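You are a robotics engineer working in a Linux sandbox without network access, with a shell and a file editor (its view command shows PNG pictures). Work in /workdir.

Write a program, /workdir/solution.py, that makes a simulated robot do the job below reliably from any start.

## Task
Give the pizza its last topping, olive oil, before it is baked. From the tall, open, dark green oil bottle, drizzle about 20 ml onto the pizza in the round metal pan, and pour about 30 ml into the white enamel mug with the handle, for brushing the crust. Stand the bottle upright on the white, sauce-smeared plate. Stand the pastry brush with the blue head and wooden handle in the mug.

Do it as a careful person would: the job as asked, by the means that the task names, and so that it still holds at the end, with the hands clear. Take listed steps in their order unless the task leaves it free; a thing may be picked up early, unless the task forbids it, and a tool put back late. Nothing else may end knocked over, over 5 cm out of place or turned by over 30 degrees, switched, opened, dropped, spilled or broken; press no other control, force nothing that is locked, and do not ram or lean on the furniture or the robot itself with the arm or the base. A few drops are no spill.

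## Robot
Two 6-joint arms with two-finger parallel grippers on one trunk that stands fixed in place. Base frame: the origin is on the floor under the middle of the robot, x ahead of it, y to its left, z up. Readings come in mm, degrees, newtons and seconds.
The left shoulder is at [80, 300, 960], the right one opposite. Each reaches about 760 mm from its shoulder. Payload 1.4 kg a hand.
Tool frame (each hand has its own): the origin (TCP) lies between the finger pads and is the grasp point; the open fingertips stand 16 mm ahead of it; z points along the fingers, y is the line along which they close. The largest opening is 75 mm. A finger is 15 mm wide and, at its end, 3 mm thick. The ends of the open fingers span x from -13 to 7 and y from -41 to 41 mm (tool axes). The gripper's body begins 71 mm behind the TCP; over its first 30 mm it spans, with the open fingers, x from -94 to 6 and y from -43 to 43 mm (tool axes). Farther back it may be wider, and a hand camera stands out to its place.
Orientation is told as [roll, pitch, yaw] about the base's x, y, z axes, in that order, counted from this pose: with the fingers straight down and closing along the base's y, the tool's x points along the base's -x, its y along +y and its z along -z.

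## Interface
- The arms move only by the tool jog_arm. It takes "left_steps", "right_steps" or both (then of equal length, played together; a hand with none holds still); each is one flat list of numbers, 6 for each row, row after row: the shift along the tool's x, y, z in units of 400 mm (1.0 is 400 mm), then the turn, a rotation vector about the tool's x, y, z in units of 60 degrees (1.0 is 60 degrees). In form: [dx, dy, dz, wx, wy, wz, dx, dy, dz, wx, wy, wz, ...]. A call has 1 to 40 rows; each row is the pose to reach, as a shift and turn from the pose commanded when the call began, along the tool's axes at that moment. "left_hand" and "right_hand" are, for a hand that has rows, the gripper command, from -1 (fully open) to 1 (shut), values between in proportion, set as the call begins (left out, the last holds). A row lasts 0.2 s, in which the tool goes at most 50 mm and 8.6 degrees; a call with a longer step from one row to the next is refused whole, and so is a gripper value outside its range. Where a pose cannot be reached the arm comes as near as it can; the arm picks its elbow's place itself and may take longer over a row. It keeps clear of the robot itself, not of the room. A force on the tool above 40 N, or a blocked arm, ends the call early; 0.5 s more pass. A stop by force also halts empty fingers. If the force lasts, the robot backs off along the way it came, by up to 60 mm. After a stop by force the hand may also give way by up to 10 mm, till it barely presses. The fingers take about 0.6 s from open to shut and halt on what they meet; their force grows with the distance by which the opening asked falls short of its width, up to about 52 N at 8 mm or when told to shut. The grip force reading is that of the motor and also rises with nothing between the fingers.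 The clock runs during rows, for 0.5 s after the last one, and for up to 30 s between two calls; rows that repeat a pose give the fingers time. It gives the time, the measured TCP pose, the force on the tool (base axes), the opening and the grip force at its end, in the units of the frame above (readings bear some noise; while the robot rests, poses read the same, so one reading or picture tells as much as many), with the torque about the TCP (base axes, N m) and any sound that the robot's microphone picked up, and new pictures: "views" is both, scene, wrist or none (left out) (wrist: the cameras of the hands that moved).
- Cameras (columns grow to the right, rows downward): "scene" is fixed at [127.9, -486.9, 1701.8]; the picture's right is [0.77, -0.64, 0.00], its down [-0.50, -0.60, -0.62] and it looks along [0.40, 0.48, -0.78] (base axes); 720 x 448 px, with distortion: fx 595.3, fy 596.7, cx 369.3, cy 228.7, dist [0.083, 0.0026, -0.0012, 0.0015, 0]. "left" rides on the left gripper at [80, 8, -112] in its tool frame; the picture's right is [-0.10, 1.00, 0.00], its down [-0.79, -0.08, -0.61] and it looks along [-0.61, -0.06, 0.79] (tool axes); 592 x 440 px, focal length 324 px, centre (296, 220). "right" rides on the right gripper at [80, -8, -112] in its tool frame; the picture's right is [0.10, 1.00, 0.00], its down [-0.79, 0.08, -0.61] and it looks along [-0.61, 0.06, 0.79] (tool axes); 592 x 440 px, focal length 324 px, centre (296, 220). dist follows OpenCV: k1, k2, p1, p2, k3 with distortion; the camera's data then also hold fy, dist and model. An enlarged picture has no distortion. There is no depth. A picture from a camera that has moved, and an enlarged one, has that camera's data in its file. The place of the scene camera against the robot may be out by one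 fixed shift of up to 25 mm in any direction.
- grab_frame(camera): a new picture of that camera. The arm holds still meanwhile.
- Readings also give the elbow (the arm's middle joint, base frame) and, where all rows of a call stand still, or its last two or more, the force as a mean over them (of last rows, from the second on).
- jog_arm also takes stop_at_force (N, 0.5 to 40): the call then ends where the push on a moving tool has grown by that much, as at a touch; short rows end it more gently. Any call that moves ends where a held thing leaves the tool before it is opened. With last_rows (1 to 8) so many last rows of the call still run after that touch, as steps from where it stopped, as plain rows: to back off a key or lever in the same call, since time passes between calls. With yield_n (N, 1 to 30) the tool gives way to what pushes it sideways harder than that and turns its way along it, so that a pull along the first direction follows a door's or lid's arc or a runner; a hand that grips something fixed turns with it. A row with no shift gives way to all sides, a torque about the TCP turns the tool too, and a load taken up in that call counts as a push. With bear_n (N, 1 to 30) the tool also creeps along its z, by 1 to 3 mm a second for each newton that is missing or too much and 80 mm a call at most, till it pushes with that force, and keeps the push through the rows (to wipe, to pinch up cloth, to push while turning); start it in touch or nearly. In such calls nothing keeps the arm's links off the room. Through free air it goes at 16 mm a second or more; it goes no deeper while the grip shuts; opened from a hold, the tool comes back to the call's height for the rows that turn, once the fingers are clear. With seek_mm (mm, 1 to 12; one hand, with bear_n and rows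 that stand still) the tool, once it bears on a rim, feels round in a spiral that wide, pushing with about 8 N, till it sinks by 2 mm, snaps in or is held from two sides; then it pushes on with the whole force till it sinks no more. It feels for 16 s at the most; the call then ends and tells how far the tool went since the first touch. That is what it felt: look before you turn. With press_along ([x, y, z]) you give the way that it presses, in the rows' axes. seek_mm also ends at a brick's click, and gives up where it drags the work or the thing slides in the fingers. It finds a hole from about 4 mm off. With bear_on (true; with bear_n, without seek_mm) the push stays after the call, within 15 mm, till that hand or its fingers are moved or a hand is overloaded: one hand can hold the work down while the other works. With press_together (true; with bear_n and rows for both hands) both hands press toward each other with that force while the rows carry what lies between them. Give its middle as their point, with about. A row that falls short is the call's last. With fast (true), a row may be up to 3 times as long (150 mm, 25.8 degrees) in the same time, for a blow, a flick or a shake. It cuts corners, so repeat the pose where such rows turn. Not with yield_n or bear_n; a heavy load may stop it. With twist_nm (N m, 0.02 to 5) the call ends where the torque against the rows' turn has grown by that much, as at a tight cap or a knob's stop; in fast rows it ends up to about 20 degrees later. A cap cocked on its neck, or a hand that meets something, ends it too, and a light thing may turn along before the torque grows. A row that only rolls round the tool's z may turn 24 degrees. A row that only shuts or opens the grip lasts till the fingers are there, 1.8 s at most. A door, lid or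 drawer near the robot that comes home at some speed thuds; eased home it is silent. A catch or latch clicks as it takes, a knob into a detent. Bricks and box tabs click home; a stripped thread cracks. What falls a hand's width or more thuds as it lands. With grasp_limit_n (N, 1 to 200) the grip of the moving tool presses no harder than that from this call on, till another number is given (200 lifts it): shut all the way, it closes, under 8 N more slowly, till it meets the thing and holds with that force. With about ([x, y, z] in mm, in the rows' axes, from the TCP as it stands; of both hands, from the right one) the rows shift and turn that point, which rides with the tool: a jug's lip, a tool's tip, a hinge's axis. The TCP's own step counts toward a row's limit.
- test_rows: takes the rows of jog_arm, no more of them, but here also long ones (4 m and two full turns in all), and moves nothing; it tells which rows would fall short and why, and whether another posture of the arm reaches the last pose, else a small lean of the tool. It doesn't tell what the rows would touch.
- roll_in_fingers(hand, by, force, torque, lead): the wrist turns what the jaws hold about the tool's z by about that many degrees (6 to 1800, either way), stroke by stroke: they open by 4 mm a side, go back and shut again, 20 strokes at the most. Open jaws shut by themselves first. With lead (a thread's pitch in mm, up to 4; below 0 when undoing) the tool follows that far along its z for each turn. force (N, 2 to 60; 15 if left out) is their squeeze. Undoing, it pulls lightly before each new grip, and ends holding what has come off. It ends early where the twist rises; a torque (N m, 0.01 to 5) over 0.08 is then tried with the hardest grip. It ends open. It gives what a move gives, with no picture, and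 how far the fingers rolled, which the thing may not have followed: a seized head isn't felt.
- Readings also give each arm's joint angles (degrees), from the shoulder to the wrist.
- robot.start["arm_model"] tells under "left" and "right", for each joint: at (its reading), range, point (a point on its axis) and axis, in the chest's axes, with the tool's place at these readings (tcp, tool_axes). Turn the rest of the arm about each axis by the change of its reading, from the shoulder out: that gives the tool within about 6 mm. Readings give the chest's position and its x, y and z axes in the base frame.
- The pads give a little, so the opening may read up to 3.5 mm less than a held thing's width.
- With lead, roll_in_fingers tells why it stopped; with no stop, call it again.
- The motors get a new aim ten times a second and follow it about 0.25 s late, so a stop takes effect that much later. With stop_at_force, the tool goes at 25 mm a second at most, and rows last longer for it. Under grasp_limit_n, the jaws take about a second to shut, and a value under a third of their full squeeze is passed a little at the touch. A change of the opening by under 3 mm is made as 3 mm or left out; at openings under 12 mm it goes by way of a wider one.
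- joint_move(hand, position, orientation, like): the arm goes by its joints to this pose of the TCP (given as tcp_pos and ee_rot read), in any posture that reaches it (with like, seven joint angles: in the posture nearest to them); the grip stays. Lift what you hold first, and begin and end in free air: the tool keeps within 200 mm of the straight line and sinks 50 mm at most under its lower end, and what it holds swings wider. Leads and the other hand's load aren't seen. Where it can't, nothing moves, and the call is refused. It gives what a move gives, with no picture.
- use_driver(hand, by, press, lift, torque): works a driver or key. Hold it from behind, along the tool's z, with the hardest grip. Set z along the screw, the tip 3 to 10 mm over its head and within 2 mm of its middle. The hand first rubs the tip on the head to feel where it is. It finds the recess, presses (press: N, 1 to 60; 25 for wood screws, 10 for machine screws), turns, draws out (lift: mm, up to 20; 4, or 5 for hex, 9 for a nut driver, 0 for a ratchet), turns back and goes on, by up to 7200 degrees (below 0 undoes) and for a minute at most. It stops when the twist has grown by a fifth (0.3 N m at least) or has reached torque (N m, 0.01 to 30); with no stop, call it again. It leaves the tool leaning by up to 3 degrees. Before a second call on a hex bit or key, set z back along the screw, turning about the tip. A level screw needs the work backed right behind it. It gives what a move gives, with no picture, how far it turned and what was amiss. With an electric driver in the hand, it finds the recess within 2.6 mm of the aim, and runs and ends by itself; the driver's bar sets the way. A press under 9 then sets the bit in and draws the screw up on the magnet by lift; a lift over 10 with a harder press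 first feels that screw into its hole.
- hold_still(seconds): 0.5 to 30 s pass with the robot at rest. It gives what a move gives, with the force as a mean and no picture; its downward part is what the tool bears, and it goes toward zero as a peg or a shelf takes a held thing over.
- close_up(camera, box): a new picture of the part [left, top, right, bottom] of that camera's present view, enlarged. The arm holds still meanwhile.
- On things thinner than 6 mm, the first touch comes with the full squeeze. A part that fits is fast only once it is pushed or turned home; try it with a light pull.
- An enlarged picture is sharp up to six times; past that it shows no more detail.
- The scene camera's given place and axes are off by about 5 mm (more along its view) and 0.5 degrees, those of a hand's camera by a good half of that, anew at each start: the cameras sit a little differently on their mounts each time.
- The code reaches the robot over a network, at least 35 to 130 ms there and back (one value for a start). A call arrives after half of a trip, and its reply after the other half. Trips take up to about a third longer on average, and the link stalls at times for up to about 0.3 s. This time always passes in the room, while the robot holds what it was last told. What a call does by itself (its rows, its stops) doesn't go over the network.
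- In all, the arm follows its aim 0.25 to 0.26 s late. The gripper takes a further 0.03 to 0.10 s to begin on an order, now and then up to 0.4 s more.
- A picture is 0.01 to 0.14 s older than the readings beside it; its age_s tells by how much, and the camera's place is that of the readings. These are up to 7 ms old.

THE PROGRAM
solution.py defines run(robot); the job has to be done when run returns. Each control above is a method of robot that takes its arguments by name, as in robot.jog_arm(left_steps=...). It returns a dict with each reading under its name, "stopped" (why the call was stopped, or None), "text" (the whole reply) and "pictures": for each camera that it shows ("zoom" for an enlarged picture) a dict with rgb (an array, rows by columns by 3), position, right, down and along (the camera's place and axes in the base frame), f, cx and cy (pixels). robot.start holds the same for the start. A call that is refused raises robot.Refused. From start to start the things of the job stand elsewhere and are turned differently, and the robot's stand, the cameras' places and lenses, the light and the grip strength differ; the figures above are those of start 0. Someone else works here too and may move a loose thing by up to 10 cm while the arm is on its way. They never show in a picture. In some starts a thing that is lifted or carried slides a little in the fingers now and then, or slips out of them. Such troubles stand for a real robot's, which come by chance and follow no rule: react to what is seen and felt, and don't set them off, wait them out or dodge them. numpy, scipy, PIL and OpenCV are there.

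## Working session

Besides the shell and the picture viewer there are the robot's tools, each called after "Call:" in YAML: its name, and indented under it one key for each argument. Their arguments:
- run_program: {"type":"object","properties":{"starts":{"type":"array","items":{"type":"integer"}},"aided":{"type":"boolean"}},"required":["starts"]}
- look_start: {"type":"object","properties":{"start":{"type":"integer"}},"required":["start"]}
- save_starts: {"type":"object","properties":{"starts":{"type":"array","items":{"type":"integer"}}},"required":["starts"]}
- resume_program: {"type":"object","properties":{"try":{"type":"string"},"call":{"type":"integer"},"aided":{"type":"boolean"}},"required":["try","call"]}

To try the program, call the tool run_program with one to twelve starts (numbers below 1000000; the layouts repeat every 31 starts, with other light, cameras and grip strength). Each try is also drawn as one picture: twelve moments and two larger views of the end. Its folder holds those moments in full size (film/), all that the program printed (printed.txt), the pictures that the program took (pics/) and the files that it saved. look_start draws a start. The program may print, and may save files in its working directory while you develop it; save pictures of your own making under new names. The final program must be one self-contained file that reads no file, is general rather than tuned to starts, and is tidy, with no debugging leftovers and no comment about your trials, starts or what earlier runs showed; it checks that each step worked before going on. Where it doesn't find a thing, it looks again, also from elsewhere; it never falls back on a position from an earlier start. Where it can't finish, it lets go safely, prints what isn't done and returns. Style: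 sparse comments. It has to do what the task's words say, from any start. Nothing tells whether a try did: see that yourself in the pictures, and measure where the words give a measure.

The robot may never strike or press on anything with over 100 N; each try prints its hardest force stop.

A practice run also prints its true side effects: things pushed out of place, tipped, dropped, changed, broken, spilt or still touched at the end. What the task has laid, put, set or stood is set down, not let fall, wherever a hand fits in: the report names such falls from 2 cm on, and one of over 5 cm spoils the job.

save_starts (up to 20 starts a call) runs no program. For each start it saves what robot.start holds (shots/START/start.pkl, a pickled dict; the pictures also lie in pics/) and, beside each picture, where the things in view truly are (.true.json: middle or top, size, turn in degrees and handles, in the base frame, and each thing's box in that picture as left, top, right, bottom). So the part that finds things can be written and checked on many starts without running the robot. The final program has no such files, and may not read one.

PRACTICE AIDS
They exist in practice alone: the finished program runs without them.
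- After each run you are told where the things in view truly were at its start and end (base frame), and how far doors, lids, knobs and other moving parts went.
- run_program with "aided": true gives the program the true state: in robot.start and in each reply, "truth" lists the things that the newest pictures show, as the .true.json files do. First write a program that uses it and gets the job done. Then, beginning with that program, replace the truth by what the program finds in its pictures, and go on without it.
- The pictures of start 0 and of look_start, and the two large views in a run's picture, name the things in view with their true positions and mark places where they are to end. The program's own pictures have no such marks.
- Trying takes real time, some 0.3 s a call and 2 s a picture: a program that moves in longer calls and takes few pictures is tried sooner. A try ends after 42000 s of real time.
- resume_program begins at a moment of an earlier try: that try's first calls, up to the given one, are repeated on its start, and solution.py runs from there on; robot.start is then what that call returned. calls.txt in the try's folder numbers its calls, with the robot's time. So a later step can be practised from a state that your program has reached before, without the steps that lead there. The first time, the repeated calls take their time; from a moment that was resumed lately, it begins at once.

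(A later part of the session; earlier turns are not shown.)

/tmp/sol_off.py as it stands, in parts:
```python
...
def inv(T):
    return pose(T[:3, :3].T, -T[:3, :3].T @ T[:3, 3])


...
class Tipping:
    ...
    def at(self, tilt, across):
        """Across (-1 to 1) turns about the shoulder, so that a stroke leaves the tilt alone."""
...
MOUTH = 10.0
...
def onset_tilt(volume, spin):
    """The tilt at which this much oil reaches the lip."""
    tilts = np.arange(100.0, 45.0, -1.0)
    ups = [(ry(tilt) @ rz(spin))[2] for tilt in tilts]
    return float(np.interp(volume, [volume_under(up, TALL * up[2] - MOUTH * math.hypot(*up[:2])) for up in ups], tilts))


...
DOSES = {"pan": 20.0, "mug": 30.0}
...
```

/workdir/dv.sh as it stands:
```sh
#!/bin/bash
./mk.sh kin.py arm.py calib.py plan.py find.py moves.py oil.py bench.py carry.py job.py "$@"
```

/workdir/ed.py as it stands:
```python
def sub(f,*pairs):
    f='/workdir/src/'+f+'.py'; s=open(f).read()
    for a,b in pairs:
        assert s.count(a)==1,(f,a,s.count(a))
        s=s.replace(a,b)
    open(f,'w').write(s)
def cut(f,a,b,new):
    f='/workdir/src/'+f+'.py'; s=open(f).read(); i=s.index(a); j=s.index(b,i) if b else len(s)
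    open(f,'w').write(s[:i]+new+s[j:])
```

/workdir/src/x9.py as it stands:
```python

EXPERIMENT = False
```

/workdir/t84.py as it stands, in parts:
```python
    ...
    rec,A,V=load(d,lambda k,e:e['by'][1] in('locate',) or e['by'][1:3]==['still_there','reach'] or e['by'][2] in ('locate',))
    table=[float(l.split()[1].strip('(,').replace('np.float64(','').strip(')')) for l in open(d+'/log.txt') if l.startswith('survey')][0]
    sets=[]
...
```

```bash
cd /workdir; cat > /tmp/e3.py <<'EOF'
import sys; sys.path.insert(0,'/workdir')
from ed import sub
sub('oil',('MOUTH = 10.0\n','CELL_ML, MOUTH = 0.0075, 10.0\n'),('return 0.008 * np.clip','return CELL_ML * np.clip'))
sub('job',('return 1.6 + (max(amount, 0.8) / 3.1)','return 1.55 + (max(amount, 0.8) / 2.9)'),
 ('''DOSES = {"pan": 20.0, "mug": 30.0}
''','''DOSES = {"pan": 20.0, "mug": 30.0}
# Degrees that are taken off the next tilt for each millilitre poured, so that a stroke errs on the small side.
CAUTION = {"pan": 0.02, "mug": 0.003}
'''),
 ('* short - 0.05\n','* short - CAUTION[name] * amount\n'),
 ('''        by, tilt = self.at[name] @ inv(planned), onset_tilt(volume, tip.spin) + extra
''','''        by, tilt = self.at[name] @ inv(planned), onset_tilt(volume, tip.spin) + extra + 0.015 * (90.0 - abs(tip.spin))
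'''),
 ('if wanted < 0.09 * DOSES[name]:','if wanted < 1.4:'),('self.bias -= 0.25','self.bias -= 0.4'),
 ('share = 0.45 if','share = 0.42 if'),('max(2.0, share * wanted)','max(1.6, share * wanted)'),('for _ in range(20):','for _ in range(25):'),
 ('for attempt in range(14):','for attempt in range(19):'),('attempt < 11:','attempt < 16:'))
EOF
python /tmp/e3.py; timeout 200 python t27.py 0 0 24; ./dv.sh dbg.py x9.py x8.py
```

```text
0 ok r135p20 p0,95,-90 p25,95,-90 p25,95,-90 p50,95,-90 p0,95,-90 m0,103,-75 m0,103,-75 m0,103,-75 m0,103,-75 m0,103,-75 m0,103,-75 l11p80 gap 41 sim 548 cpu 6
24 ok l135p23 p45,-108,90 p0,-108,90 p0,-108,90 p0,-108,90 p20,-108,90 m0,-80,60 m0,-80,60 m0,-80,60 m0,-80,60 m0,-80,60 m0,-80,60 l10p90 gap 28 sim 578 cpu 8
2024 ../solution.py
```

Call:
run_program:
  starts: [86,88,91,81,82,93]
  aided: true

```text
start 86: the program ran to its end; ended at 837 s after 280 calls; force stops 0; side effects: none; picture: runs/024_start86/film.png
truly, at the start (base frame, mm): olive oil bottle middle [308.0, -178.0, 884.0], turned 102.0 degrees; pizza pan middle [641.0, 107.0, 763.0], turned 90.0 degrees; enamel mug middle [338.0, 185.0, 780.0], turned 63.0 degrees; side plate middle [553.0, -238.0, 750.0], turned 161.0 degrees; pastry brush middle [505.0, 421.0, 746.0], turned 78.0 degrees; mug top [331.0, 172.0, 744.0], turned 63.0 degrees; garlic slice middle [496.0, 161.0, 755.0], turned 90.0 degrees; rolling pin middle [700.0, -410.0, 761.0], turned 180.0 degrees; onion sliver middle [517.0, 1.0, 767.0], turned 90.0 degrees; red pepper strip middle [507.0, 142.0, 756.0], turned 90.0 degrees; green pepper strip middle [546.0, 215.0, 761.0], turned 90.0 degrees; red pepper strip middle [537.0, 189.0, 756.0], turned 90.0 degrees;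 green pepper strip middle [503.0, 96.0, 757.0], turned 90.0 degrees; red pepper strip middle [583.0, -20.0, 756.0], turned 90.0 degrees; green pepper strip middle [530.0, 136.0, 759.0], turned 90.0 degrees; red pepper strip middle [542.0, 163.0, 756.0], turned 90.0 degrees
truly, at the end (base frame, mm): olive oil bottle middle [542.0, -229.0, 890.0], turned 131.0 degrees; pizza pan middle [641.0, 107.0, 763.0], turned 90.0 degrees; enamel mug middle [338.0, 185.0, 780.0], turned 64.0 degrees; side plate middle [553.0, -238.0, 750.0], turned 161.0 degrees; pastry brush middle [325.0, 134.0, 826.0], turned 81.0 degrees; large glass bowl middle [390.0, 630.0, 779.0], turned 90.0 degrees; small glass bowl middle [610.0, 610.0, 764.0], turned 90.0 degrees
pan: 19.8 ml of oil
mug: 29.8 ml of oil
Done.

start 88: the program ran to its end; ended at 1029 s after 345 calls; force stops 0; side effects: none; picture: runs/024_start88/film.png
truly, at the start (base frame, mm): olive oil bottle middle [507.0, 62.0, 884.0], turned 116.0 degrees; pizza pan middle [449.0, 458.0, 763.0], turned 135.0 degrees; enamel mug middle [382.0, 118.0, 780.0], turned -62.0 degrees; side plate middle [727.0, 245.0, 750.0], turned 64.0 degrees; pastry brush middle [258.0, 585.0, 746.0], turned -129.0 degrees; garlic slice middle [308.0, 394.0, 755.0], turned 135.0 degrees; red pepper strip middle [329.0, 389.0, 756.0], turned 135.0 degrees; green pepper strip middle [358.0, 352.0, 757.0], turned 135.0 degrees; green pepper strip middle [350.0, 400.0, 759.0], turned 135.0 degrees; red pepper strip middle [339.0, 427.0, 756.0], turned 135.0 degrees; garlic slice middle [298.0, 447.0, 755.0], turned 135.0 degrees; green pepper strip middle [356.0, 416.0, 756.0], turned 135.0 degrees; red pepper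 strip middle [317.0, 443.0, 756.0], turned 135.0 degrees; red pepper strip middle [386.0, 377.0, 757.0], turned 135.0 degrees; green pepper strip middle [398.0, 331.0, 757.0], turned 135.0 degrees; onion sliver middle [394.0, 349.0, 755.0], turned 135.0 degrees
truly, at the end (base frame, mm): olive oil bottle middle [728.0, 243.0, 890.0], turned 84.0 degrees; pizza pan middle [449.0, 458.0, 763.0], turned 135.0 degrees; enamel mug middle [382.0, 117.0, 780.0], turned -63.0 degrees; side plate middle [727.0, 245.0, 750.0], turned 64.0 degrees; pastry brush middle [372.0, 93.0, 826.0], turned 85.0 degrees; green pepper strip middle [305.0, 467.0, 761.0], turned 135.0 degrees; red pepper strip middle [317.0, 443.0, 756.0], turned 135.0 degrees; green pepper strip middle [354.0, 460.0, 758.0], turned 135.0 degrees; onion sliver middle [331.0, 535.0, 756.0], turned 135.0 degrees; green pepper strip middle [350.0, 400.0, 759.0], turned 135.0 degrees; green pepper strip middle [381.0, 505.0, 759.0], turned 135.0 degrees; green pepper strip middle [356.0, 416.0, 756.0], turned 135.0 degrees; green pepper strip middle [381.0, 413.0, 760.0], turned 135.0 degrees; red pepper strip middle [329.0, 389.0, 756.0], turned 135.0 degrees; red pepper strip middle [337.0, 558.0, 757.0], turned 135.0 degrees; green pepper strip middle [408.0, 454.0, 761.0], turned 135.0 degrees
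pan: 18.8 ml of oil
mug: 28.8 ml of oil
Done.

start 91: the program ran to its end; ended at 1324 s after 539 calls; force stops 0; side effects: none; picture: runs/024_start91/film.png
truly, at the start (base frame, mm): olive oil bottle middle [365.0, -254.0, 884.0], turned -7.0 degrees; pizza pan middle [641.0, 57.0, 763.0], turned 90.0 degrees; enamel mug middle [360.0, -64.0, 780.0], turned 70.0 degrees; side plate middle [698.0, -265.0, 750.0], turned 13.0 degrees; pastry brush middle [481.0, 371.0, 746.0], turned 102.0 degrees; mug top [355.0, -78.0, 744.0], turned 70.0 degrees; garlic slice middle [496.0, 111.0, 755.0], turned 90.0 degrees; green pepper strip middle [503.0, 46.0, 757.0], turned 90.0 degrees; red pepper strip middle [507.0, 92.0, 756.0], turned 90.0 degrees; green pepper strip middle [530.0, 86.0, 759.0], turned 90.0 degrees; green pepper strip middle [516.0, 2.0, 757.0], turned 90.0 degrees; onion sliver middle [526.0, 18.0, 755.0], turned 90.0 degrees; red pepper strip middle [537.0, 139.0, 756.0], turned 90.0 degrees; onion sliver middle [517.0, -49.0, 767.0], turned 90.0 degrees; red pepper strip middle [539.0, 43.0, 757.0], turned 90.0 degrees; green pepper strip middle [546.0, 92.0, 756.0], turned 90.0 degrees
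truly, at the end (base frame, mm): olive oil bottle middle [698.0, -264.0, 890.0], turned -87.0 degrees; pizza pan middle [641.0, 57.0, 763.0], turned 90.0 degrees; enamel mug middle [360.0, -64.0, 780.0], turned 70.0 degrees; side plate middle [698.0, -265.0, 750.0], turned 13.0 degrees; pastry brush middle [389.0, -61.0, 826.0], turned -154.0 degrees; large glass bowl middle [390.0, 580.0, 779.0], turned 90.0 degrees; green pepper strip middle [355.0, 772.0, 776.0], turned 91.0 degrees; green pepper strip middle [386.0, 784.0, 784.0], turned 90.0 degrees; green pepper strip middle [364.0, 784.0, 778.0], turned 90.0 degrees; red pepper strip middle [378.0, 796.0, 787.0], turned 89.0 degrees; small glass bowl middle [610.0, 560.0, 764.0], turned 90.0 degrees; green pepper strip middle [367.0, 810.0, 783.0], turned 89.0 degrees; green pepper strip middle [373.0, 798.0, 778.0], turned 89.0 degrees; green pepper strip middle [393.0, 793.0, 771.0], turned 90.0 degrees; red pepper strip middle [360.0, 823.0, 784.0], turned 89.0 degrees; pepper bowl middle [375.0, 800.0, 769.0], turned 90.0 degrees
pan: 18.6 ml of oil
mug: 29.5 ml of oil
Done.

start 81: the program ran to its end; ended at 7412 s after 2691 calls; force stops 9, the hardest at 40 N; side effects: plate was pushed out of place; onion sliver was pushed out of place; green strip was pushed out of place; olive oil is still touched; picture: runs/024_start81/film.png
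truly, at the start (base frame, mm): olive oil bottle middle [489.0, -184.0, 884.0], turned -11.0 degrees; pizza pan middle [691.0, 57.0, 763.0], turned 90.0 degrees; enamel mug middle [380.0, 61.0, 780.0], turned -119.0 degrees; side plate middle [663.0, -269.0, 750.0], turned 103.0 degrees; pastry brush middle [602.0, 355.0, 746.0], turned -165.0 degrees; mug top [387.0, 74.0, 744.0], turned -119.0 degrees; onion sliver middle [567.0, -49.0, 767.0], turned 90.0 degrees; red pepper strip middle [633.0, -70.0, 756.0], turned 90.0 degrees; red pepper strip middle [604.0, -36.0, 756.0], turned 90.0 degrees; green pepper strip middle [566.0, 2.0, 757.0], turned 90.0 degrees; onion sliver middle [633.0, -36.0, 758.0], turned 89.0 degrees; red pepper strip middle [665.0, -64.0, 756.0], turned 90.0 degrees; red pepper strip middle [641.0, -33.0, 757.0], turned 91.0 degrees; onion sliver middle [660.0, -46.0, 757.0], turned 87.0 degrees; onion sliver middle [576.0, 18.0, 755.0], turned 90.0 degrees; green pepper strip middle [623.0, -4.0, 759.0], turned 90.0 degrees
truly, at the end (base frame, mm): olive oil bottle middle [637.0, -16.0, 901.0], turned -75.0 degrees; pizza pan middle [692.0, 58.0, 763.0], turned 90.0 degrees; enamel mug middle [380.0, 61.0, 780.0], turned -119.0 degrees; side plate middle [686.0, -254.0, 750.0], turned 136.0 degrees; pastry brush middle [602.0, 355.0, 746.0], turned -165.0 degrees; green pepper strip middle [625.0, 0.0, 760.0], turned 83.0 degrees; green pepper strip middle [647.0, -4.0, 760.0], turned 91.0 degrees; onion sliver middle [633.0, -35.0, 757.0], turned 88.0 degrees; green pepper strip middle [676.0, -6.0, 761.0], turned 112.0 degrees; green pepper strip middle [646.0, 31.0, 764.0], turned 91.0 degrees; red pepper strip middle [641.0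, -29.0, 756.0], turned 100.0 degrees; red pepper strip middle [672.0, -12.0, 759.0], turned 97.0 degrees; garlic slice middle [648.0, -41.0, 755.0], turned 85.0 degrees; onion sliver middle [661.0, -46.0, 756.0], turned 92.0 degrees; green pepper strip middle [695.0, 9.0, 762.0], turned 91.0 degrees; red pepper strip middle [605.0, -35.0, 756.0], turned 89.0 degrees
Trouble: the left arm was halted: a pose is out of reach
Trouble: found nothing under the bottle
Trouble: found nothing under the bottle
Trouble: the right arm was halted: stopped in row 10 (right hand): the held thing left the tool; the commanded pose is now the measured one
Trouble: the right arm was halted: stopped in row 11 (right hand): the held thing left the tool; the commanded pose is now the measured one
Trouble: the oil does not run
Trouble: the right arm was halted: stopped in row 8 (right hand): the held thing left the tool; the commanded pose is now the measured one
Trouble: the oil does not run
Trouble: the right arm was halted: stopped in row 14 (right hand): the force on the tool passed its limit at 40 N (the readings are from after the stop); the commanded pose is now the measured one
Trouble: the right arm was halted: stopped in row 5 (right hand): the force on the tool passed its limit at 40 N (the readings are from after the stop); the commanded pose is now the measured one
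Trouble: the right arm was halted: stopped in row 6 (right hand): the force on the tool passed its limit at 40 N (the readings are from after the stop); the commanded pose is now the measured one
Trouble: the right arm was halted: stopped in row 4 (right hand): the force on the tool passed its limit at 40 N (the readings are from after the stop); the commanded pose is now the measured one
Trouble: the right arm was halted: stopped in row 5 (right hand): the force on the tool passed its limit at 40 N (the readings are from after the stop); the commanded pose is now the measured one
Trouble: the right arm was halted: stopped in row 5 (right hand): the force on the tool passed its limit at 40 N (the readings are from after the stop); the commanded pose is now the measured one
Trouble: the right arm was halted: stopped in row 4 (right hand): the force on the tool passed its limit at 40 N (the readings are from after the stop); the commanded pose is now the measured one
Trouble: the right arm was halted: stopped in row 9 (right hand): the force on the tool passed its limit at 40 N (the readings are from after the stop); the commanded pose is now the measured one
Trouble: the right arm was halted: stopped in row 5 (right hand): the force on the tool passed its limit at 40 N (the readings are from after the stop); the commanded pose is now the measured one
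Not done: drizzle oil onto the pizza; pour oil into the mug; stand the bottle on the plate; stand the brush in the mug

start 82: the program ran to its end; ended at 759 s after 295 calls; force stops 0; side effects: none; picture: runs/024_start82/film.png
truly, at the start (base frame, mm): olive oil bottle middle [402.0, -282.0, 884.0], turned 74.0 degrees; pizza pan middle [691.0, 57.0, 763.0], turned 90.0 degrees; enamel mug middle [403.0, 117.0, 780.0], turned 16.0 degrees; side plate middle [686.0, -261.0, 750.0], turned 0.0 degrees; pastry brush middle [487.0, 338.0, 746.0], turned 28.0 degrees; onion sliver middle [567.0, -49.0, 767.0], turned 90.0 degrees; onion sliver middle [603.0, -56.0, 758.0], turned 89.0 degrees; red pepper strip middle [633.0, -70.0, 756.0], turned 90.0 degrees; red pepper strip middle [604.0, -36.0, 756.0], turned 90.0 degrees; red pepper strip middle [665.0, -64.0, 756.0], turned 90.0 degrees; rolling pin middle [750.0, -460.0, 761.0], turned 180.0 degrees; onion sliver middle [633.0, -36.0, 758.0], turned 89.0 degrees; garlic slice middle [647.0, -43.0, 755.0], turned 90.0 degrees; onion sliver middle [660.0, -46.0, 757.0], turned 87.0 degrees; red pepper strip middle [641.0, -33.0, 757.0], turned 91.0 degrees; green pepper strip middle [566.0, 2.0, 757.0], turned 90.0 degrees
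truly, at the end (base frame, mm): olive oil bottle middle [693.0, -257.0, 890.0], turned 6.0 degrees; pizza pan middle [691.0, 57.0, 763.0], turned 90.0 degrees; enamel mug middle [403.0, 117.0, 780.0], turned 16.0 degrees; side plate middle [686.0, -261.0, 750.0], turned 0.0 degrees; pastry brush middle [381.0, 71.0, 841.0], turned 78.0 degrees; large glass bowl middle [440.0, 580.0, 779.0], turned 90.0 degrees
pan: 20.4 ml of oil
mug: 29.3 ml of oil
Done.

start 93: the program ran to its end; ended at 726 s after 260 calls; force stops 0; side effects: none; picture: runs/024_start93/film.png
truly, at the start (base frame, mm): olive oil bottle middle [521.0, -288.0, 884.0], turned -53.0 degrees; pizza pan middle [691.0, 57.0, 763.0], turned 90.0 degrees; enamel mug middle [405.0, -54.0, 780.0], turned -98.0 degrees; side plate middle [682.0, -250.0, 750.0], turned -179.0 degrees; pastry brush middle [547.0, 371.0, 746.0], turned -113.0 degrees; mug top [407.0, -39.0, 744.0], turned -98.0 degrees; large glass bowl middle [440.0, 580.0, 779.0], turned 90.0 degrees; green pepper strip middle [596.0, 165.0, 761.0], turned 90.0 degrees; red pepper strip middle [587.0, 139.0, 756.0], turned 90.0 degrees; red pepper strip middle [557.0, 92.0, 756.0], turned 90.0 degrees; green pepper strip middle [580.0, 86.0, 759.0], turned 90.0 degrees; green pepper strip middle [553.0, 46.0, 757.0], turned 90.0 degrees
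truly, at the end (base frame, mm): olive oil bottle middle [692.0, -255.0, 890.0], turned -84.0 degrees; pizza pan middle [691.0, 57.0, 763.0], turned 90.0 degrees; enamel mug middle [405.0, -54.0, 780.0], turned -98.0 degrees; side plate middle [682.0, -250.0, 750.0], turned -179.0 degrees; pastry brush middle [438.0, -61.0, 826.0], turned 142.0 degrees; large glass bowl middle [440.0, 580.0, 779.0], turned 90.0 degrees
pan: 20.5 ml of oil
mug: 30.1 ml of oil
Done.
```

```bash
cd /workdir; grep -vE "^(glide|settle|watch|open)" runs/024_start81/log.txt | sed "s/np.float64//g;s/array//g;s/np\.//g;s/[()',]//g;s/  */ /g" | cut -c1-190 | head -120
```

```text
recognise pan [675.9 59.8 740.1 0. ] n18 c40 cpu1.4
recognise plate [ 649. -267.1 739.6 0. ] n18 c40 cpu1.4
recognise mug [372.1 74. 741.1 0. ] n18 c40 cpu1.3
fit_bottle [ 566.6 69.9 741. -156. ] -0.05 n18 c40 cpu10.2
fit_bottle [ 475.4 -182.8 741. -10. ] 0.49 n18 c40 cpu10.0
recognise bottle [ 475.4 -182.8 741. -10. ] n18 c40 cpu20.7
find_brush [ 583.8 353.8 746.3 -163.8] 0.71 n18 c40 cpu2.3
recognise brush [ 583.8 353.8 746.3 -163.8] n18 c40 cpu2.3
survey 740.2780306696937 {pan: [675.9 59.8 740.1 0. ] plate: [ 649. -267.1 739.6 0. ] mug: [372.1 74. 741.1 0. ] bottle: [ 475.4 -182.8 741. -10. ] brush: [ 583.8 353.8 746.3 -163.8]} n18 c4
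fit_bottle [ 475.5 -183.5 742.3 -13. ] 0.46 n20 c45 cpu0.5
recognise bottle [ 475.5 -183.5 742.3 -13. ] n20 c45 cpu0.5
fit_bottle [ 474.9 -185.1 742. -13. ] 0.51 n22 c48 cpu0.4
recognise bottle [ 474.9 -185.1 742. -13. ] n22 c48 cpu0.4
fit_bottle [ 474.9 -185.4 742.3 -12.5] 0.46 n24 c52 cpu0.4
recognise bottle [ 474.9 -185.4 742.3 -12.5] n24 c52 cpu0.4
pick right bottle True 61.6 n24 c58 cpu1.5
weigh 8.648023552267876 n24 c59 cpu0.0
fit_held [-0.7 -2.4 -2.1] [ 0. 1.1 -4.4] 0.43 n26 c61 cpu2.6
check_hold None [ 473.9 -184.1 843.7 -12. ] [[486.0 -186.0 983.0] -11.0 1] n26 c61 cpu2.6
fit_held [-5.4 -0.9 -1.9] [-0.2 2.6 0.5] 0.43 n28 c66 cpu2.3
oil_level 145.73107904289603 n28 c66 cpu0.1
fit_held [-7.8 -3.2 -2.8] [-0.2 2. 0.9] 0.44 n30 c70 cpu3.1
oil_level 144.47848028008326 n30 c70 cpu0.1
measure V 384.9 {pan: [] dtype=float64 mug: [] dtype=float64} bias 0.00 [ 7.7 0. 138. ] 153.8 n30 c70 cpu5.8
recognise pan [676.9 62.9 740.2 0. ] n31 c73 cpu0.0
recognise pan [676.8 62.7 740.2 0. ] n32 c75 cpu0.0
STROKE pan extra 2.98 late 0.83 after 0.99 skew 0 [ 16.4 7.2 159.9] [ -0.9 0.2 -12.1] 179.8
fit_held [-1. 0.1 -6.5] [0.1 0.8 0.2] 0.92 n33 c81 cpu0.3
oil_level 143.31763123101203 n33 c81 cpu0.1
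measure V 381.6 {pan: [3.3] mug: [] dtype=float64} bias 0.10 [ 8.5 0. 144.6] 196.5 n33 c81 cpu0.5
recognise pan [677.7 62.8 740. 0. ] n34 c84 cpu0.0
recognise pan [677.6 62.9 740.2 0. ] n35 c86 cpu0.0
STROKE pan extra 3.12 late 0.99 after 1.34 skew 0 [-22.3 -12.8 160. ] [ -1.7 -0.2 -12.9] 219.8
fit_held [ -8.2 0.4 -17.5] [ 0.1 -1.9 -0.8] 0.92 n36 c92 cpu0.3
oil_level 141.7524134252654 n36 c92 cpu0.1
measure V 377.2 {pan: [3.3 4.4] mug: [] dtype=float64} bias 0.14 [ 17.6 0. 161.5] 236.9 n36 c92 cpu0.5
recognise pan [674.7 57.2 740. 0. ] n37 c94 cpu0.1
recognise plate [ 651.5 -269.4 740.9 0. ] n38 c97 cpu0.1
sink True 289.6 [ 495.6 -188.9 908.1] [ -3.4 -0.4 -10.3] n38 c111 cpu0.0
set_down bottle [ 476.4 -184.7 742.3 -12.2] [[501.0 -184.0 884.0] -12.0 0] n38 c115 cpu0.1
put_back None n38 c115 cpu4.1
fit_bottle [ 486.5 -182.6 741.3 -12.2] 0.46 n40 c120 cpu0.4
recognise bottle [ 486.5 -182.6 741.3 -12.2] n40 c120 cpu0.4
fit_bottle [ 485.9 -184.7 740.8 -12.9] 0.49 n42 c124 cpu0.5
recognise bottle [ 485.9 -184.7 740.8 -12.9] n42 c124 cpu0.5
fit_bottle [ 486.1 -184.7 741. -11.9] 0.45 n44 c130 cpu0.5
recognise bottle [ 486.1 -184.7 741. -11.9] n44 c130 cpu0.5
pick right bottle True 61.6 n44 c133 cpu1.8
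weigh 8.659093002388767 n44 c134 cpu0.0
fit_held [-0.4 -1.8 -3.4] [-0.1 1.1 -1.7] 0.45 n46 c136 cpu2.5
check_hold None [ 486.5 -184.3 843.4 -11. ] [[500.0 -184.0 983.0] -11.0 0] n46 c136 cpu2.5
fit_held [ -7.3 -3.1 -14.8] [-0.2 4.3 -0.7] 0.46 n48 c141 cpu2.3
oil_level 142.86908936841684 n48 c141 cpu0.1
fit_held [ -6.1 -0.8 -20.5] [-0. 2.4 -0.7] 0.32 n50 c145 cpu2.4
oil_level None n50 c145 cpu0.1
fit_held [-4.1 -2.4 -4.2] [ 0.2 4. -1.3] 0.42 n52 c149 cpu2.8
oil_level 132.56827340275962 n52 c149 cpu0.1
fit_held [ -4.3 -2.4 -15.1] [-0.3 5.1 0.2] 0.4 n54 c153 cpu2.5
oil_level 141.82518638089846 n54 c153 cpu0.1
measure V 377.4 {pan: [3.3 4.4] mug: [] dtype=float64} bias -0.26 [ 2.9 0. 150.5] 373.1 n54 c153 cpu10.6
recognise pan [676.4 62.3 740.4 0. ] n55 c156 cpu0.1
recognise pan [676.3 61.7 740.3 0. ] n56 c158 cpu0.1
STROKE pan extra 2.57 late 1.17 after 0.99 skew 0 [-23.2 -17. 159.6] [ -1.7 -0.3 -13. ] 397.0
fit_held [-6.3 0.4 -9.2] [ 0.4 0.4 -0.2] 0.9 n57 c164 cpu0.5
oil_level 139.38713781457938 n57 c164 cpu0.1
measure V 370.5 {pan: [3.3 4.4 6.9] mug: [] dtype=float64} bias -0.54 [ 9. 0. 159.7] 412.5 n57 c164 cpu0.8
recognise pan [673.1 59.1 740.3 0. ] n58 c166 cpu0.1
recognise plate None n59 c169 cpu0.0
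recognise plate None n60 c171 cpu0.1
recognise plate None n61 c174 cpu0.3
recognise plate [ 651.7 -268.2 740.1 0. ] n62 c178 cpu0.2
sink True 512.6 [ 499.5 -185. 899. ] [ -4.5 -1.6 -12.2] n62 c195 cpu0.1
set_down bottle [ 487.4 -182.5 741. -11.4] [[510.0 -182.0 884.0] -11.0 0] n62 c199 cpu0.1
put_back None n62 c199 cpu21.8
fit_bottle [ 497.4 -180.7 743. -11.9] 0.43 n64 c204 cpu0.8
recognise bottle [ 497.4 -180.7 743. -11.9] n64 c204 cpu0.8
fit_bottle [ 497.1 -182.8 742.5 -10.9] 0.48 n66 c207 cpu0.8
recognise bottle [ 497.1 -182.8 742.5 -10.9] n66 c207 cpu0.8
fit_bottle [ 496.5 -183.3 743. -11.4] 0.45 n68 c211 cpu0.7
recognise bottle [ 496.5 -183.3 743. -11.4] n68 c211 cpu0.7
pick right bottle True 61.6 n68 c217 cpu2.8
weigh 8.947930009177933 n68 c218 cpu0.0
fit_held [-0.7 -1.5 -2.4] [-0.2 1.4 -1.2] 0.45 n70 c220 cpu3.8
check_hold None [ 499.3 -182.5 847.6 -11.1] [[510.0 -183.0 986.0] -11.0 0] n70 c220 cpu3.8
fit_held [-10.3 -2.3 -6. ] [-0.4 2.6 -0.5] 0.4 n72 c225 cpu3.5
oil_level 139.27829562967256 n72 c225 cpu0.1
measure V 370.2 {pan: [3.3 4.4 6.9] mug: [] dtype=float64} bias -0.94 [ 10.1 0. 141.5] 577.6 n72 c225 cpu3.8
recognise pan [676.8 62.4 740.2 0. ] n73 c228 cpu0.1
recognise pan [676.6 62.2 740.1 0. ] n74 c230 cpu0.1
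STROKE pan extra 1.51 late 1.38 after 1.63 skew 0 [-46.6 -28.3 160.2] [ -1.9 0. -14.6] 604.5
fit_held [-13.4 -0. -14.4] [ 0.3 0.1 -0.1] 0.91 n75 c236 cpu0.4
oil_level 139.28592106544153 n75 c236 cpu0.1
measure V 370.2 {pan: [ 3.3 4.4 6.9 -0. ] mug: [] dtype=float64} bias -0.79 [ 23.4 0. 155.9] 620.0 n75 c236 cpu0.6
recognise pan [673.5 60.4 741. 0. ] n76 c238 cpu0.1
recognise plate [ 644.7 -270.3 739.9 0. ] n77 c242 cpu0.1
sink True 686.9 [ 524.1 -186.2 895.7] [ -4.6 -1.7 -10.8] n77 c256 cpu0.1
set_down bottle [ 498.7 -182.4 743. -10.8] [[528.0 -183.0 884.0] -11.0 0] n77 c260 cpu0.1
put_back None n77 c260 cpu10.1
fit_bottle [ 514.2 -182.1 744.5 -10.8] 0.48 n79 c265 cpu0.8
recognise bottle [ 514.2 -182.1 744.5 -10.8] n79 c265 cpu0.8
fit_bottle [ 513.9 -184.1 744.3 -10.5] 0.51 n81 c268 cpu0.7
recognise bottle [ 513.9 -184.1 744.3 -10.5] n81 c268 cpu0.7
fit_bottle [ 513.6 -184.7 743.8 -10.8] 0.49 n83 c272 cpu0.8
recognise bottle [ 513.6 -184.7 743.8 -10.8] n83 c272 cpu0.8
pick right bottle True 61.6 n83 c274 cpu2.7
sink True 736.2 [ 537. -186.3 987.7] [-1.1 -0.6 -9.4] n83 c281 cpu0.0
set_down bottle [ 536.5 -185.4 743.8 -11.9] [[539.0 -167.0 884.0] -12.0 0] n83 c285 cpu0.1
let_down None n83 c285 cpu0.1
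fit_bottle [ 524.8 -167.6 740.8 -12.2] 0.41 n85 c295 cpu2.2
fit_bottle [ 524.8 -167.7 740.8 -12.2] 0.41 n85 c295 cpu2.0
fit_bottle [ 676.7 -337.9 740.3 -58.8] 0.1 n85 c295 cpu2.0
recognise bottle [ 524.8 -167.7 740.8 -12.2] n85 c295 cpu6.3
recover None n85 c295 cpu6.6
fit_bottle [ 526.9 -166.3 740.8 -12.2] 0.49 n87 c300 cpu0.8
recognise bottle [ 526.9 -166.3 740.8 -12.2] n87 c300 cpu0.8
fit_bottle [ 526.2 -168.2 740.8 -12.2] 0.52 n89 c304 cpu0.7
recognise bottle [ 526.2 -168.2 740.8 -12.2] n89 c304 cpu0.7
fit_bottle [ 526.3 -167.6 740.8 -12.2] 0.47 n91 c308 cpu0.7
recognise bottle [ 526.3 -167.6 740.8 -12.2] n91 c308 cpu0.7
pick right bottle True 61.2 n91 c312 cpu2.8
```

View /workdir/runs/024_start81/film.png

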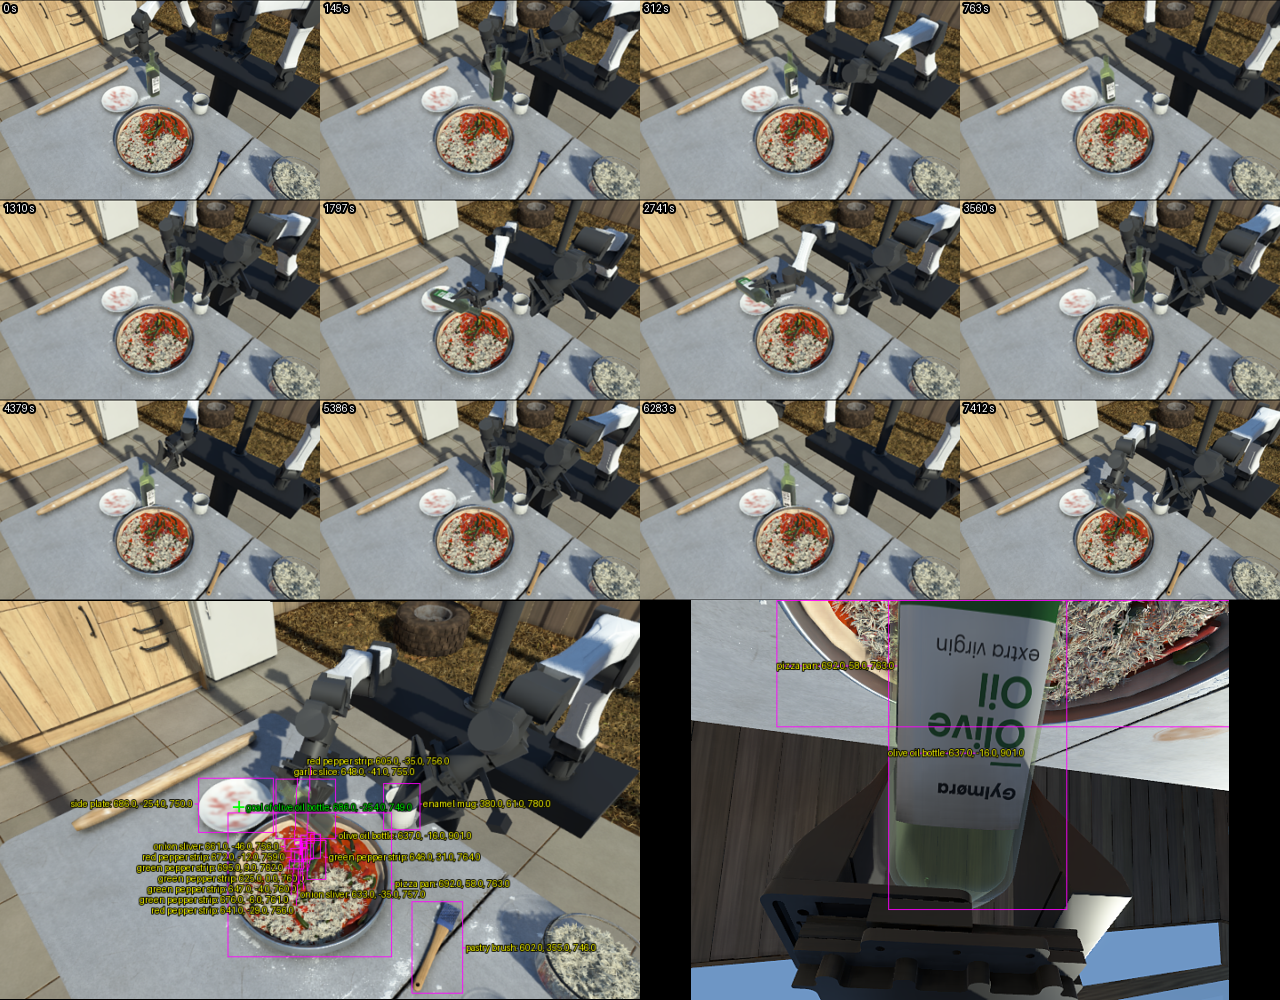

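```bash
cd /workdir; cat dv.sh; wc -l src/*; cat src/job.py
```

```text
#!/bin/bash
./mk.sh kin.py arm.py calib.py plan.py find.py moves.py oil.py bench.py carry.py job.py "$@"
   231 src/arm.py
   187 src/bench.py
   131 src/calib.py
   205 src/carry.py
    39 src/dbg.py
   349 src/find.py
   277 src/job.py
   151 src/kin.py
   202 src/moves.py
    91 src/oil.py
    90 src/plan.py
    32 src/x1.py
    27 src/x10.py
    16 src/x11.py
    33 src/x2.py
    35 src/x3.py
    48 src/x4.py
    74 src/x5.py
    19 src/x6.py
    23 src/x7.py
    69 src/x8.py
     2 src/x9.py
    40 src/xarm.py
    36 src/xlib.py
    20 src/xplan.py
  2427 total


DOSES = {"pan": 20.0, "mug": 30.0}
# Degrees that are taken off the next tilt for each millilitre poured, so that a stroke errs on the small side.
CAUTION = {"pan": 0.02, "mug": 0.003}
# The strokes on the pizza: how far short of its middle, and how far aside.
LINES = np.array([[-45.0, 0.0], [25.0, -45.0], [25.0, 45.0], [50.0, 0.0], [-20.0, -45.0], [-20.0, 45.0]])
OIL_WEIGHT, LEVELS = 0.009, np.arange(70.0, 215.0, 0.2)


def extra_tilt(amount):
    """Degrees past the onset at which one stroke gives this many millilitres."""
    return 1.55 + (max(amount, 0.8) / 2.9) ** (1 / 2.3)


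class Job(Carrier):
    def __init__(self, robot):
        super().__init__(robot)
        # The bottle's pose in the tool as last seen, its label's print, and the headings and heights from which to gauge.
        self.seen, self.print, self.angles = None, None, [(96.0, 165.0), (108.0, 150.0), (118.0, 185.0), (130.0, 135.0)]
        # Millilitres in the bottle at first and at the last gauging; the stroke that is not gauged yet; the tilt's error.
        self.full, self.volume, self.unbooked, self.bias = None, None, None, 0.0
        self.strokes, self.tips, self.doubts = {name: [] for name in DOSES}, {}, 0

    def later_worth(self, arm, grip):
        """How well both pours and the landing go with this grip."""
        space = self.low_space(arm, "bottle")
        with holding(arm, inv(grip), *LOADS["bottle"]):
            value = worth(choose(plate_options(space, self.at["plate"][:3, 3], inv(grip)))) + 0.15
            for name in DOSES:
                if value > -0.5:
                    value = min(value, worth(choose(tipping_options(space, name, self.at[name][:3, 3], inv(grip), 84.0))) + 0.45)
        return value

    def take_bottle(self):
        for attempt in range(7):
            grips = [(arm, side_grip(pitch)) for arm in self.arms for pitch in (12.0, 16.0, 20.0, 23.0)]
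            grips = [(arm, grip, value) for arm, grip in grips for value in [self.later_worth(arm, grip)] if value > -0.5]
            if not grips:
                raise Failure("no arm reaches the pizza, the mug and the plate with the bottle")

            def best_grasp(B):
                found = [(choose(grasp_options(self.low_space(arm, "bottle"), B, grip)), arm, value) for arm, grip, value in grips]
                return max(found, key=lambda option: min(worth(option[0]), option[2]) + 0.1 * (worth(option[0]) + option[2]))

            way, arm, _ = best_grasp(self.at["bottle"])
            moves = itertools.product(range(-60, 121, 30), range(-120, 121, 30), (0.0, -22.0, 22.0, -45.0, 45.0))
            if worth(way) < 0.15 and attempt < 4 and self.shift(
                    "bottle", moves, list(neck_grips()), NECK, lambda B: worth(best_grasp(B)[0]) - max(0.0, worth(way))):
                continue
            if way is None:
                break
            if self.pick(arm, "bottle", way[1][0], BODY, way[1][1]):
                self.print = None
                self.lift(100.0)
                return self.check_hold()
        raise Failure("could not take the bottle")

    def check_hold(self):
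        """See that the bottle has come up with the fingers; what stays in doubt after two new grips is left to the gauging."""
        B = self.holder.tool() @ self.inside
        views = [self.picture(eye, apply(B, 100.0 * UP), of_load=True) for eye in self.arms]
        found, score = fit_held(bottle_score, views, B, self.frame, 75, True)
        self.doubts = 0 if score > 0.3 else self.doubts + 1
        if 0 < self.doubts < 3 or score > 0.3 and (B - found)[2, 3] > 18.0:
            raise Failure("the bottle has slid in the fingers")

    def gauge(self, expected):
        """Show the bottle to the other camera: notes how it sits in the hand, and gives the oil in it.

        A first reading, or one far from the expected loss, counts only when another agrees with it."""
        arm, eye, s = self.holder, self.other(self.holder), SIDE[self.holder.hand]
        B = standing([480.0, 0.0, self.table + 110.0, 65.0 * s])
        readings = []
        for turn, height in self.angles * 2:
            q, target = arm.solve(B @ inv(self.inside))[0], apply(B, height * UP)
            if self.meet(arm, [q], target, (25.0, 3.0), (275.0, 25.0), ([turn * s], 6.0)):
                arm.follow([q], rest=3)
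                views = [self.picture(eye, target, zoom, True) for zoom in (1.0, 2.0)[bool(self.print):]]
                for view in views:
                    view.hide_finger(arm.tool(), arm.gap)
                if self.print:
                    found, score = fit_held(self.print.score, views, arm.tool() @ self.seen, self.frame, 45, False)
                else:
                    found, score = fit_held(bottle_score, views, arm.tool() @ self.inside, self.frame, 45, True)
                level = score > (0.45 if self.print else 0.29) and oil_level(views[-1], found @ self.frame, LEVELS)
                if level:
                    volume = volume_under(UP, level)
                    likely = self.volume and -3.0 < self.volume - volume < 5.0 + 1.5 * expected
                    if likely or any(abs(volume - earlier) < 6.0 for side, earlier in readings if side != turn or not self.print):
                        self.refit(inv(arm.tool()) @ found)
                        self.print = self.print or Print(views[-1], found @ self.frame)
                        return volume
                    readings.append((turn, volume))
            self.angles.append(self.angles.pop(0))
        raise Failure("cannot see the oil's level")

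    def refit(self, seen):
        """Follow a slide of the bottle between the fingers."""
        middle, turn = GRIP_HEIGHT * UP, rotvec(self.inside[:3, :3].T @ seen[:3, :3])[1]
        self.seen, slide = seen, (apply(inv(self.inside) @ seen, middle) - middle) * [1, 0, 1]
        if np.linalg.norm(slide) > 2.0 or abs(turn) > 0.6:
            self.inside = self.inside @ pose(ry(turn), middle + slide) @ shifted(-middle)
            self.holder.hold(self.inside, BOTTLE_BALLS, self.holder.weight, LOADS["bottle"][2])

    def has_slid(self):
        grip = inv(self.inside)
        return np.linalg.norm((grip - self.steps[-1])[:3, 3]) > 24.0 or angle(grip, self.steps[-1]) > 7.0

    def measure(self):
        """Gauge the bottle, and book what the last stroke took from it."""
        name, aimed = self.unbooked or (None, 0.0)
        volume = self.gauge(aimed)
        if name:
            amount = self.volume - volume
            self.strokes[name].append(amount)
            short = extra_tilt(aimed) - extra_tilt(amount)
            self.bias += (0.45 if short > 0.0 else 0.8) * short - CAUTION[name] * amount
            self.holder.weight -= OIL_WEIGHT * amount
        self.full, self.volume, self.unbooked = self.full or volume, volume, None

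    def stroke(self, name, amount):
        """Tip the bottle for a second, far enough for this amount, unless the vessel has moved by then."""
        arm, volume, extra = self.holder, self.full - sum(map(sum, self.strokes.values())), extra_tilt(amount) + self.bias
        line = LINES[len(self.strokes[name]) % len(LINES)] * (name == "pan")

        def plan():
            best = choose(tipping_options(self.low_space(arm), name, self.at[name][:3, 3], self.inside,
                                          onset_tilt(volume, 90.0), *line, self.tips.get(name)))
            return best and (best[0], ([best[1].at(*stage) @ inv(self.inside) for stage in best[1].stages()], best[1]))

        planned, (_, tip) = self.hover(name, plan)
        self.tips[name] = tip
        by, tilt = self.at[name] @ inv(planned), onset_tilt(volume, tip.spin) + extra + 0.015 * (90.0 - abs(tip.spin))
        joints = lambda tilt, across: arm.solve(by @ tip.at(tilt, across) @ inv(self.inside))[0]
        tilt_of = lambda T: math.degrees(math.acos(min(1.0, T[2] @ self.inside[:, 2])))
        first, last, roll = joints(tilt, -1.0), joints(tilt, 1.0), np.eye(6)[5]
        roll /= tilt_of(arm.pose_at(first + roll)) - tilt_of(arm.pose_at(first))
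        tilts, across = np.linspace(0.0, tilt - 20.0, 14), -1.0
        try:
            arm.follow([joints(t, across) for t in tilts] + [first - 9.0 * roll], speed=0.6, ease=5, rest=2)
            if self.still_there(name, [self.other(arm)], planned):
                late = tilt_of(arm.pose_at(arm.aim)) - tilt_of(arm.tool())
                time = np.arange(0.2, 3.7, 0.2)
                turns = np.interp(time, [0.0, 0.8, 1.4, 2.4, 3.2], [-9.0, late - 2.5, late, late, -9.0])
                self.unbooked, across = (name, amount), 1.0
                arm.play(first + np.outer(turns, roll) + np.outer(time / time[-1], last - first), rest=6)
        finally:
            back = tilts[tilts <= tilt_of(arm.tool())][::-1]
            arm.follow([joints(t, across * t / tilts[-1] if across > 0.0 else across) for t in back], speed=0.6)

    def dose(self, name):
        """Pour in strokes, gauging the bottle after each, till the amount is there."""
        for _ in range(25):
            if self.holder is None:
                self.take_bottle()
            if self.unbooked or not self.print:
                self.measure()
            wanted = DOSES[name] - sum(self.strokes[name])
            if wanted < 1.4:
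                return print(f"{name}: {sum(self.strokes[name]):.1f} ml of oil")
            if self.has_slid():
                self.put_back()
                self.bias -= 0.4
            else:
                share = 0.42 if self.strokes[name] else 0.33
                self.stroke(name, max(1.6, share * wanted))
        raise Failure("the oil does not run")

    def put_bottle(self):
        if self.holder is None:
            self.take_bottle()
        arm, eye = self.holder, self.other(self.holder)
        for _ in range(4):
            planned, (down, out) = self.hover(
                "plate", lambda: choose(plate_options(self.low_space(arm), self.at["plate"][:3, 3], self.inside)))
            arm.glide(down[1], speed=0.4)
            if self.still_there("plate", [eye], planned):
                break
            arm.glide(down[0], speed=0.4)
        else:
            raise Failure("the plate does not stay in its place")
        self.set_down(steps_at(self.at["plate"] @ inv(planned), out))
        self.travel(arm, REST)
        self.locate("bottle")
        if np.linalg.norm((self.at["bottle"] - self.at["plate"])[:2, 3]) > 50.0:
            raise Failure("the bottle is not on the plate")

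    def take_brush(self):
        for attempt in range(10):
            options = []
            for arm in self.arms:
                spaces = self.low_space(arm, None, HANDLE[0]), self.low_space(arm)
                for cost, steps in brush_grips((-58.0, -25.0), (0.0, -15.0, 15.0, -30.0, -42.0), (0.0, -10.0, 10.0), [0.0]):
                    into = functools.cache(functools.partial(
                        lambda *what: worth(choose(mug_options(*what))), spaces[1], self.at["mug"][:3, 3], inv(steps[-1])))
                    options.append((cost, spaces[0], into, (arm, steps)))

            def best_grasp(K):
                def rate(space, into, steps, enough):
                    value = ease(space, steps_at(K, steps), enough)
                    return min(value, into()) if value > 0.0 else value
                return choose((cost, functools.partial(rate, space, into, way[1]), way) for cost, space, into, way in options)

            way = best_grasp(self.at["brush"])
            moves = list(itertools.product(range(-180, 61, 30), range(-90, 91, 30), range(-90, 91, 30)))
            slants = range(-48, 49, 8), (0.0, -8.0, 8.0), range(-24, 25, 12)
            shifts = (self.shift("brush", moves, list(brush_grips(places, *slants)), part,
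                                 lambda K: worth(best_grasp(K)) - max(0.0, worth(way)))
                      for places, part in (((10.0, -20.0, 32.0, -60.0, -88.0), SHANK), ((60.0, 76.0, 90.0), HEAD)))
            if worth(way) < 0.05 and attempt < 8 and any(itertools.islice(shifts, 1 if way else 2)):
                continue
            if way is None:
                if self.low == LOW[-1]:
                    break
                self.low = LOW[-1]
            elif self.pick(way[1][0], "brush", way[1][1], HANDLE):
                return self.withdraw(self.holder, steps_at(self.home, self.steps))
        raise Failure("could not take the brush")

    def put_brush(self):
        self.take_brush()
        arm, eye = self.holder, self.other(self.holder)

        def plan():
            with holding(arm, self.inside, NOTHING, 0.0):
                return choose(mug_options(self.low_space(arm), self.at["mug"][:3, 3], self.inside))

        for _ in range(4):
            planned, (poses, _) = self.hover("mug", plan)
            arm.settle()
            expected = arm.tool() @ self.inside
            found = fit_held_brush(self.picture(eye, self.sight("mug"), of_load=True), self.table, expected, inv(self.inside))
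            if found is None:
                raise Failure("cannot see the brush in the hand")
            if np.linalg.norm(apply(found, BRUSH_TIP) - apply(expected, BRUSH_TIP)) < 12.0:
                break
            self.inside = inv(arm.tool()) @ found
            arm.hold(self.inside, *LOADS["brush"])
        poses = steps_at(self.at["mug"] @ inv(planned), poses)
        arm.glide(poses[1], speed=0.4)
        arm.settle()
        arm.glide(poses[2], speed=0.3)
        arm.settle(2.5, 2)
        self.at["brush"], self.missing, self.holder = standing([*self.at["mug"][:2, 3], self.home[2, 3], 0.0]), "brush", None
        arm.unload()
        arm.open(50.0, rows=6)
        arm.glide(poses[3], speed=0.4)
        arm.open(75.0)
        self.travel(arm, REST)
        for n in range(4):
            target = self.sight("mug") + 30.0 * UP
            if n == 0 or self.watch(eye, target, (35.0, 10.0), (400.0, 50.0), ([n * 120.0], 40.0)):
                if brush_in_mug(self.picture(eye, target), self.at["mug"][:3, 3]):
                    self.missing = None
                    return
        raise Failure("the brush is not in the mug")


def run(robot):
    job = Job(robot)
    todo = [("find the things", job.survey), ("drizzle oil onto the pizza", lambda: job.dose("pan")),
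            ("pour oil into the mug", lambda: job.dose("mug")), ("stand the bottle on the plate", job.put_bottle),
            ("stand the brush in the mug", job.put_brush)]
    for attempt in range(19):
        try:
            if attempt:
                job.recover()
            while todo and attempt < 16:
                todo[0][1]()
                del todo[0]
            if job.table is not None:
                job.rest()
            break
        except (Failure, robot.Refused, ValueError, cv2.error) as trouble:
            print("Trouble:", trouble)
    print("Not done: " + "; ".join(step for step, _ in todo) if todo else "Done.")
```

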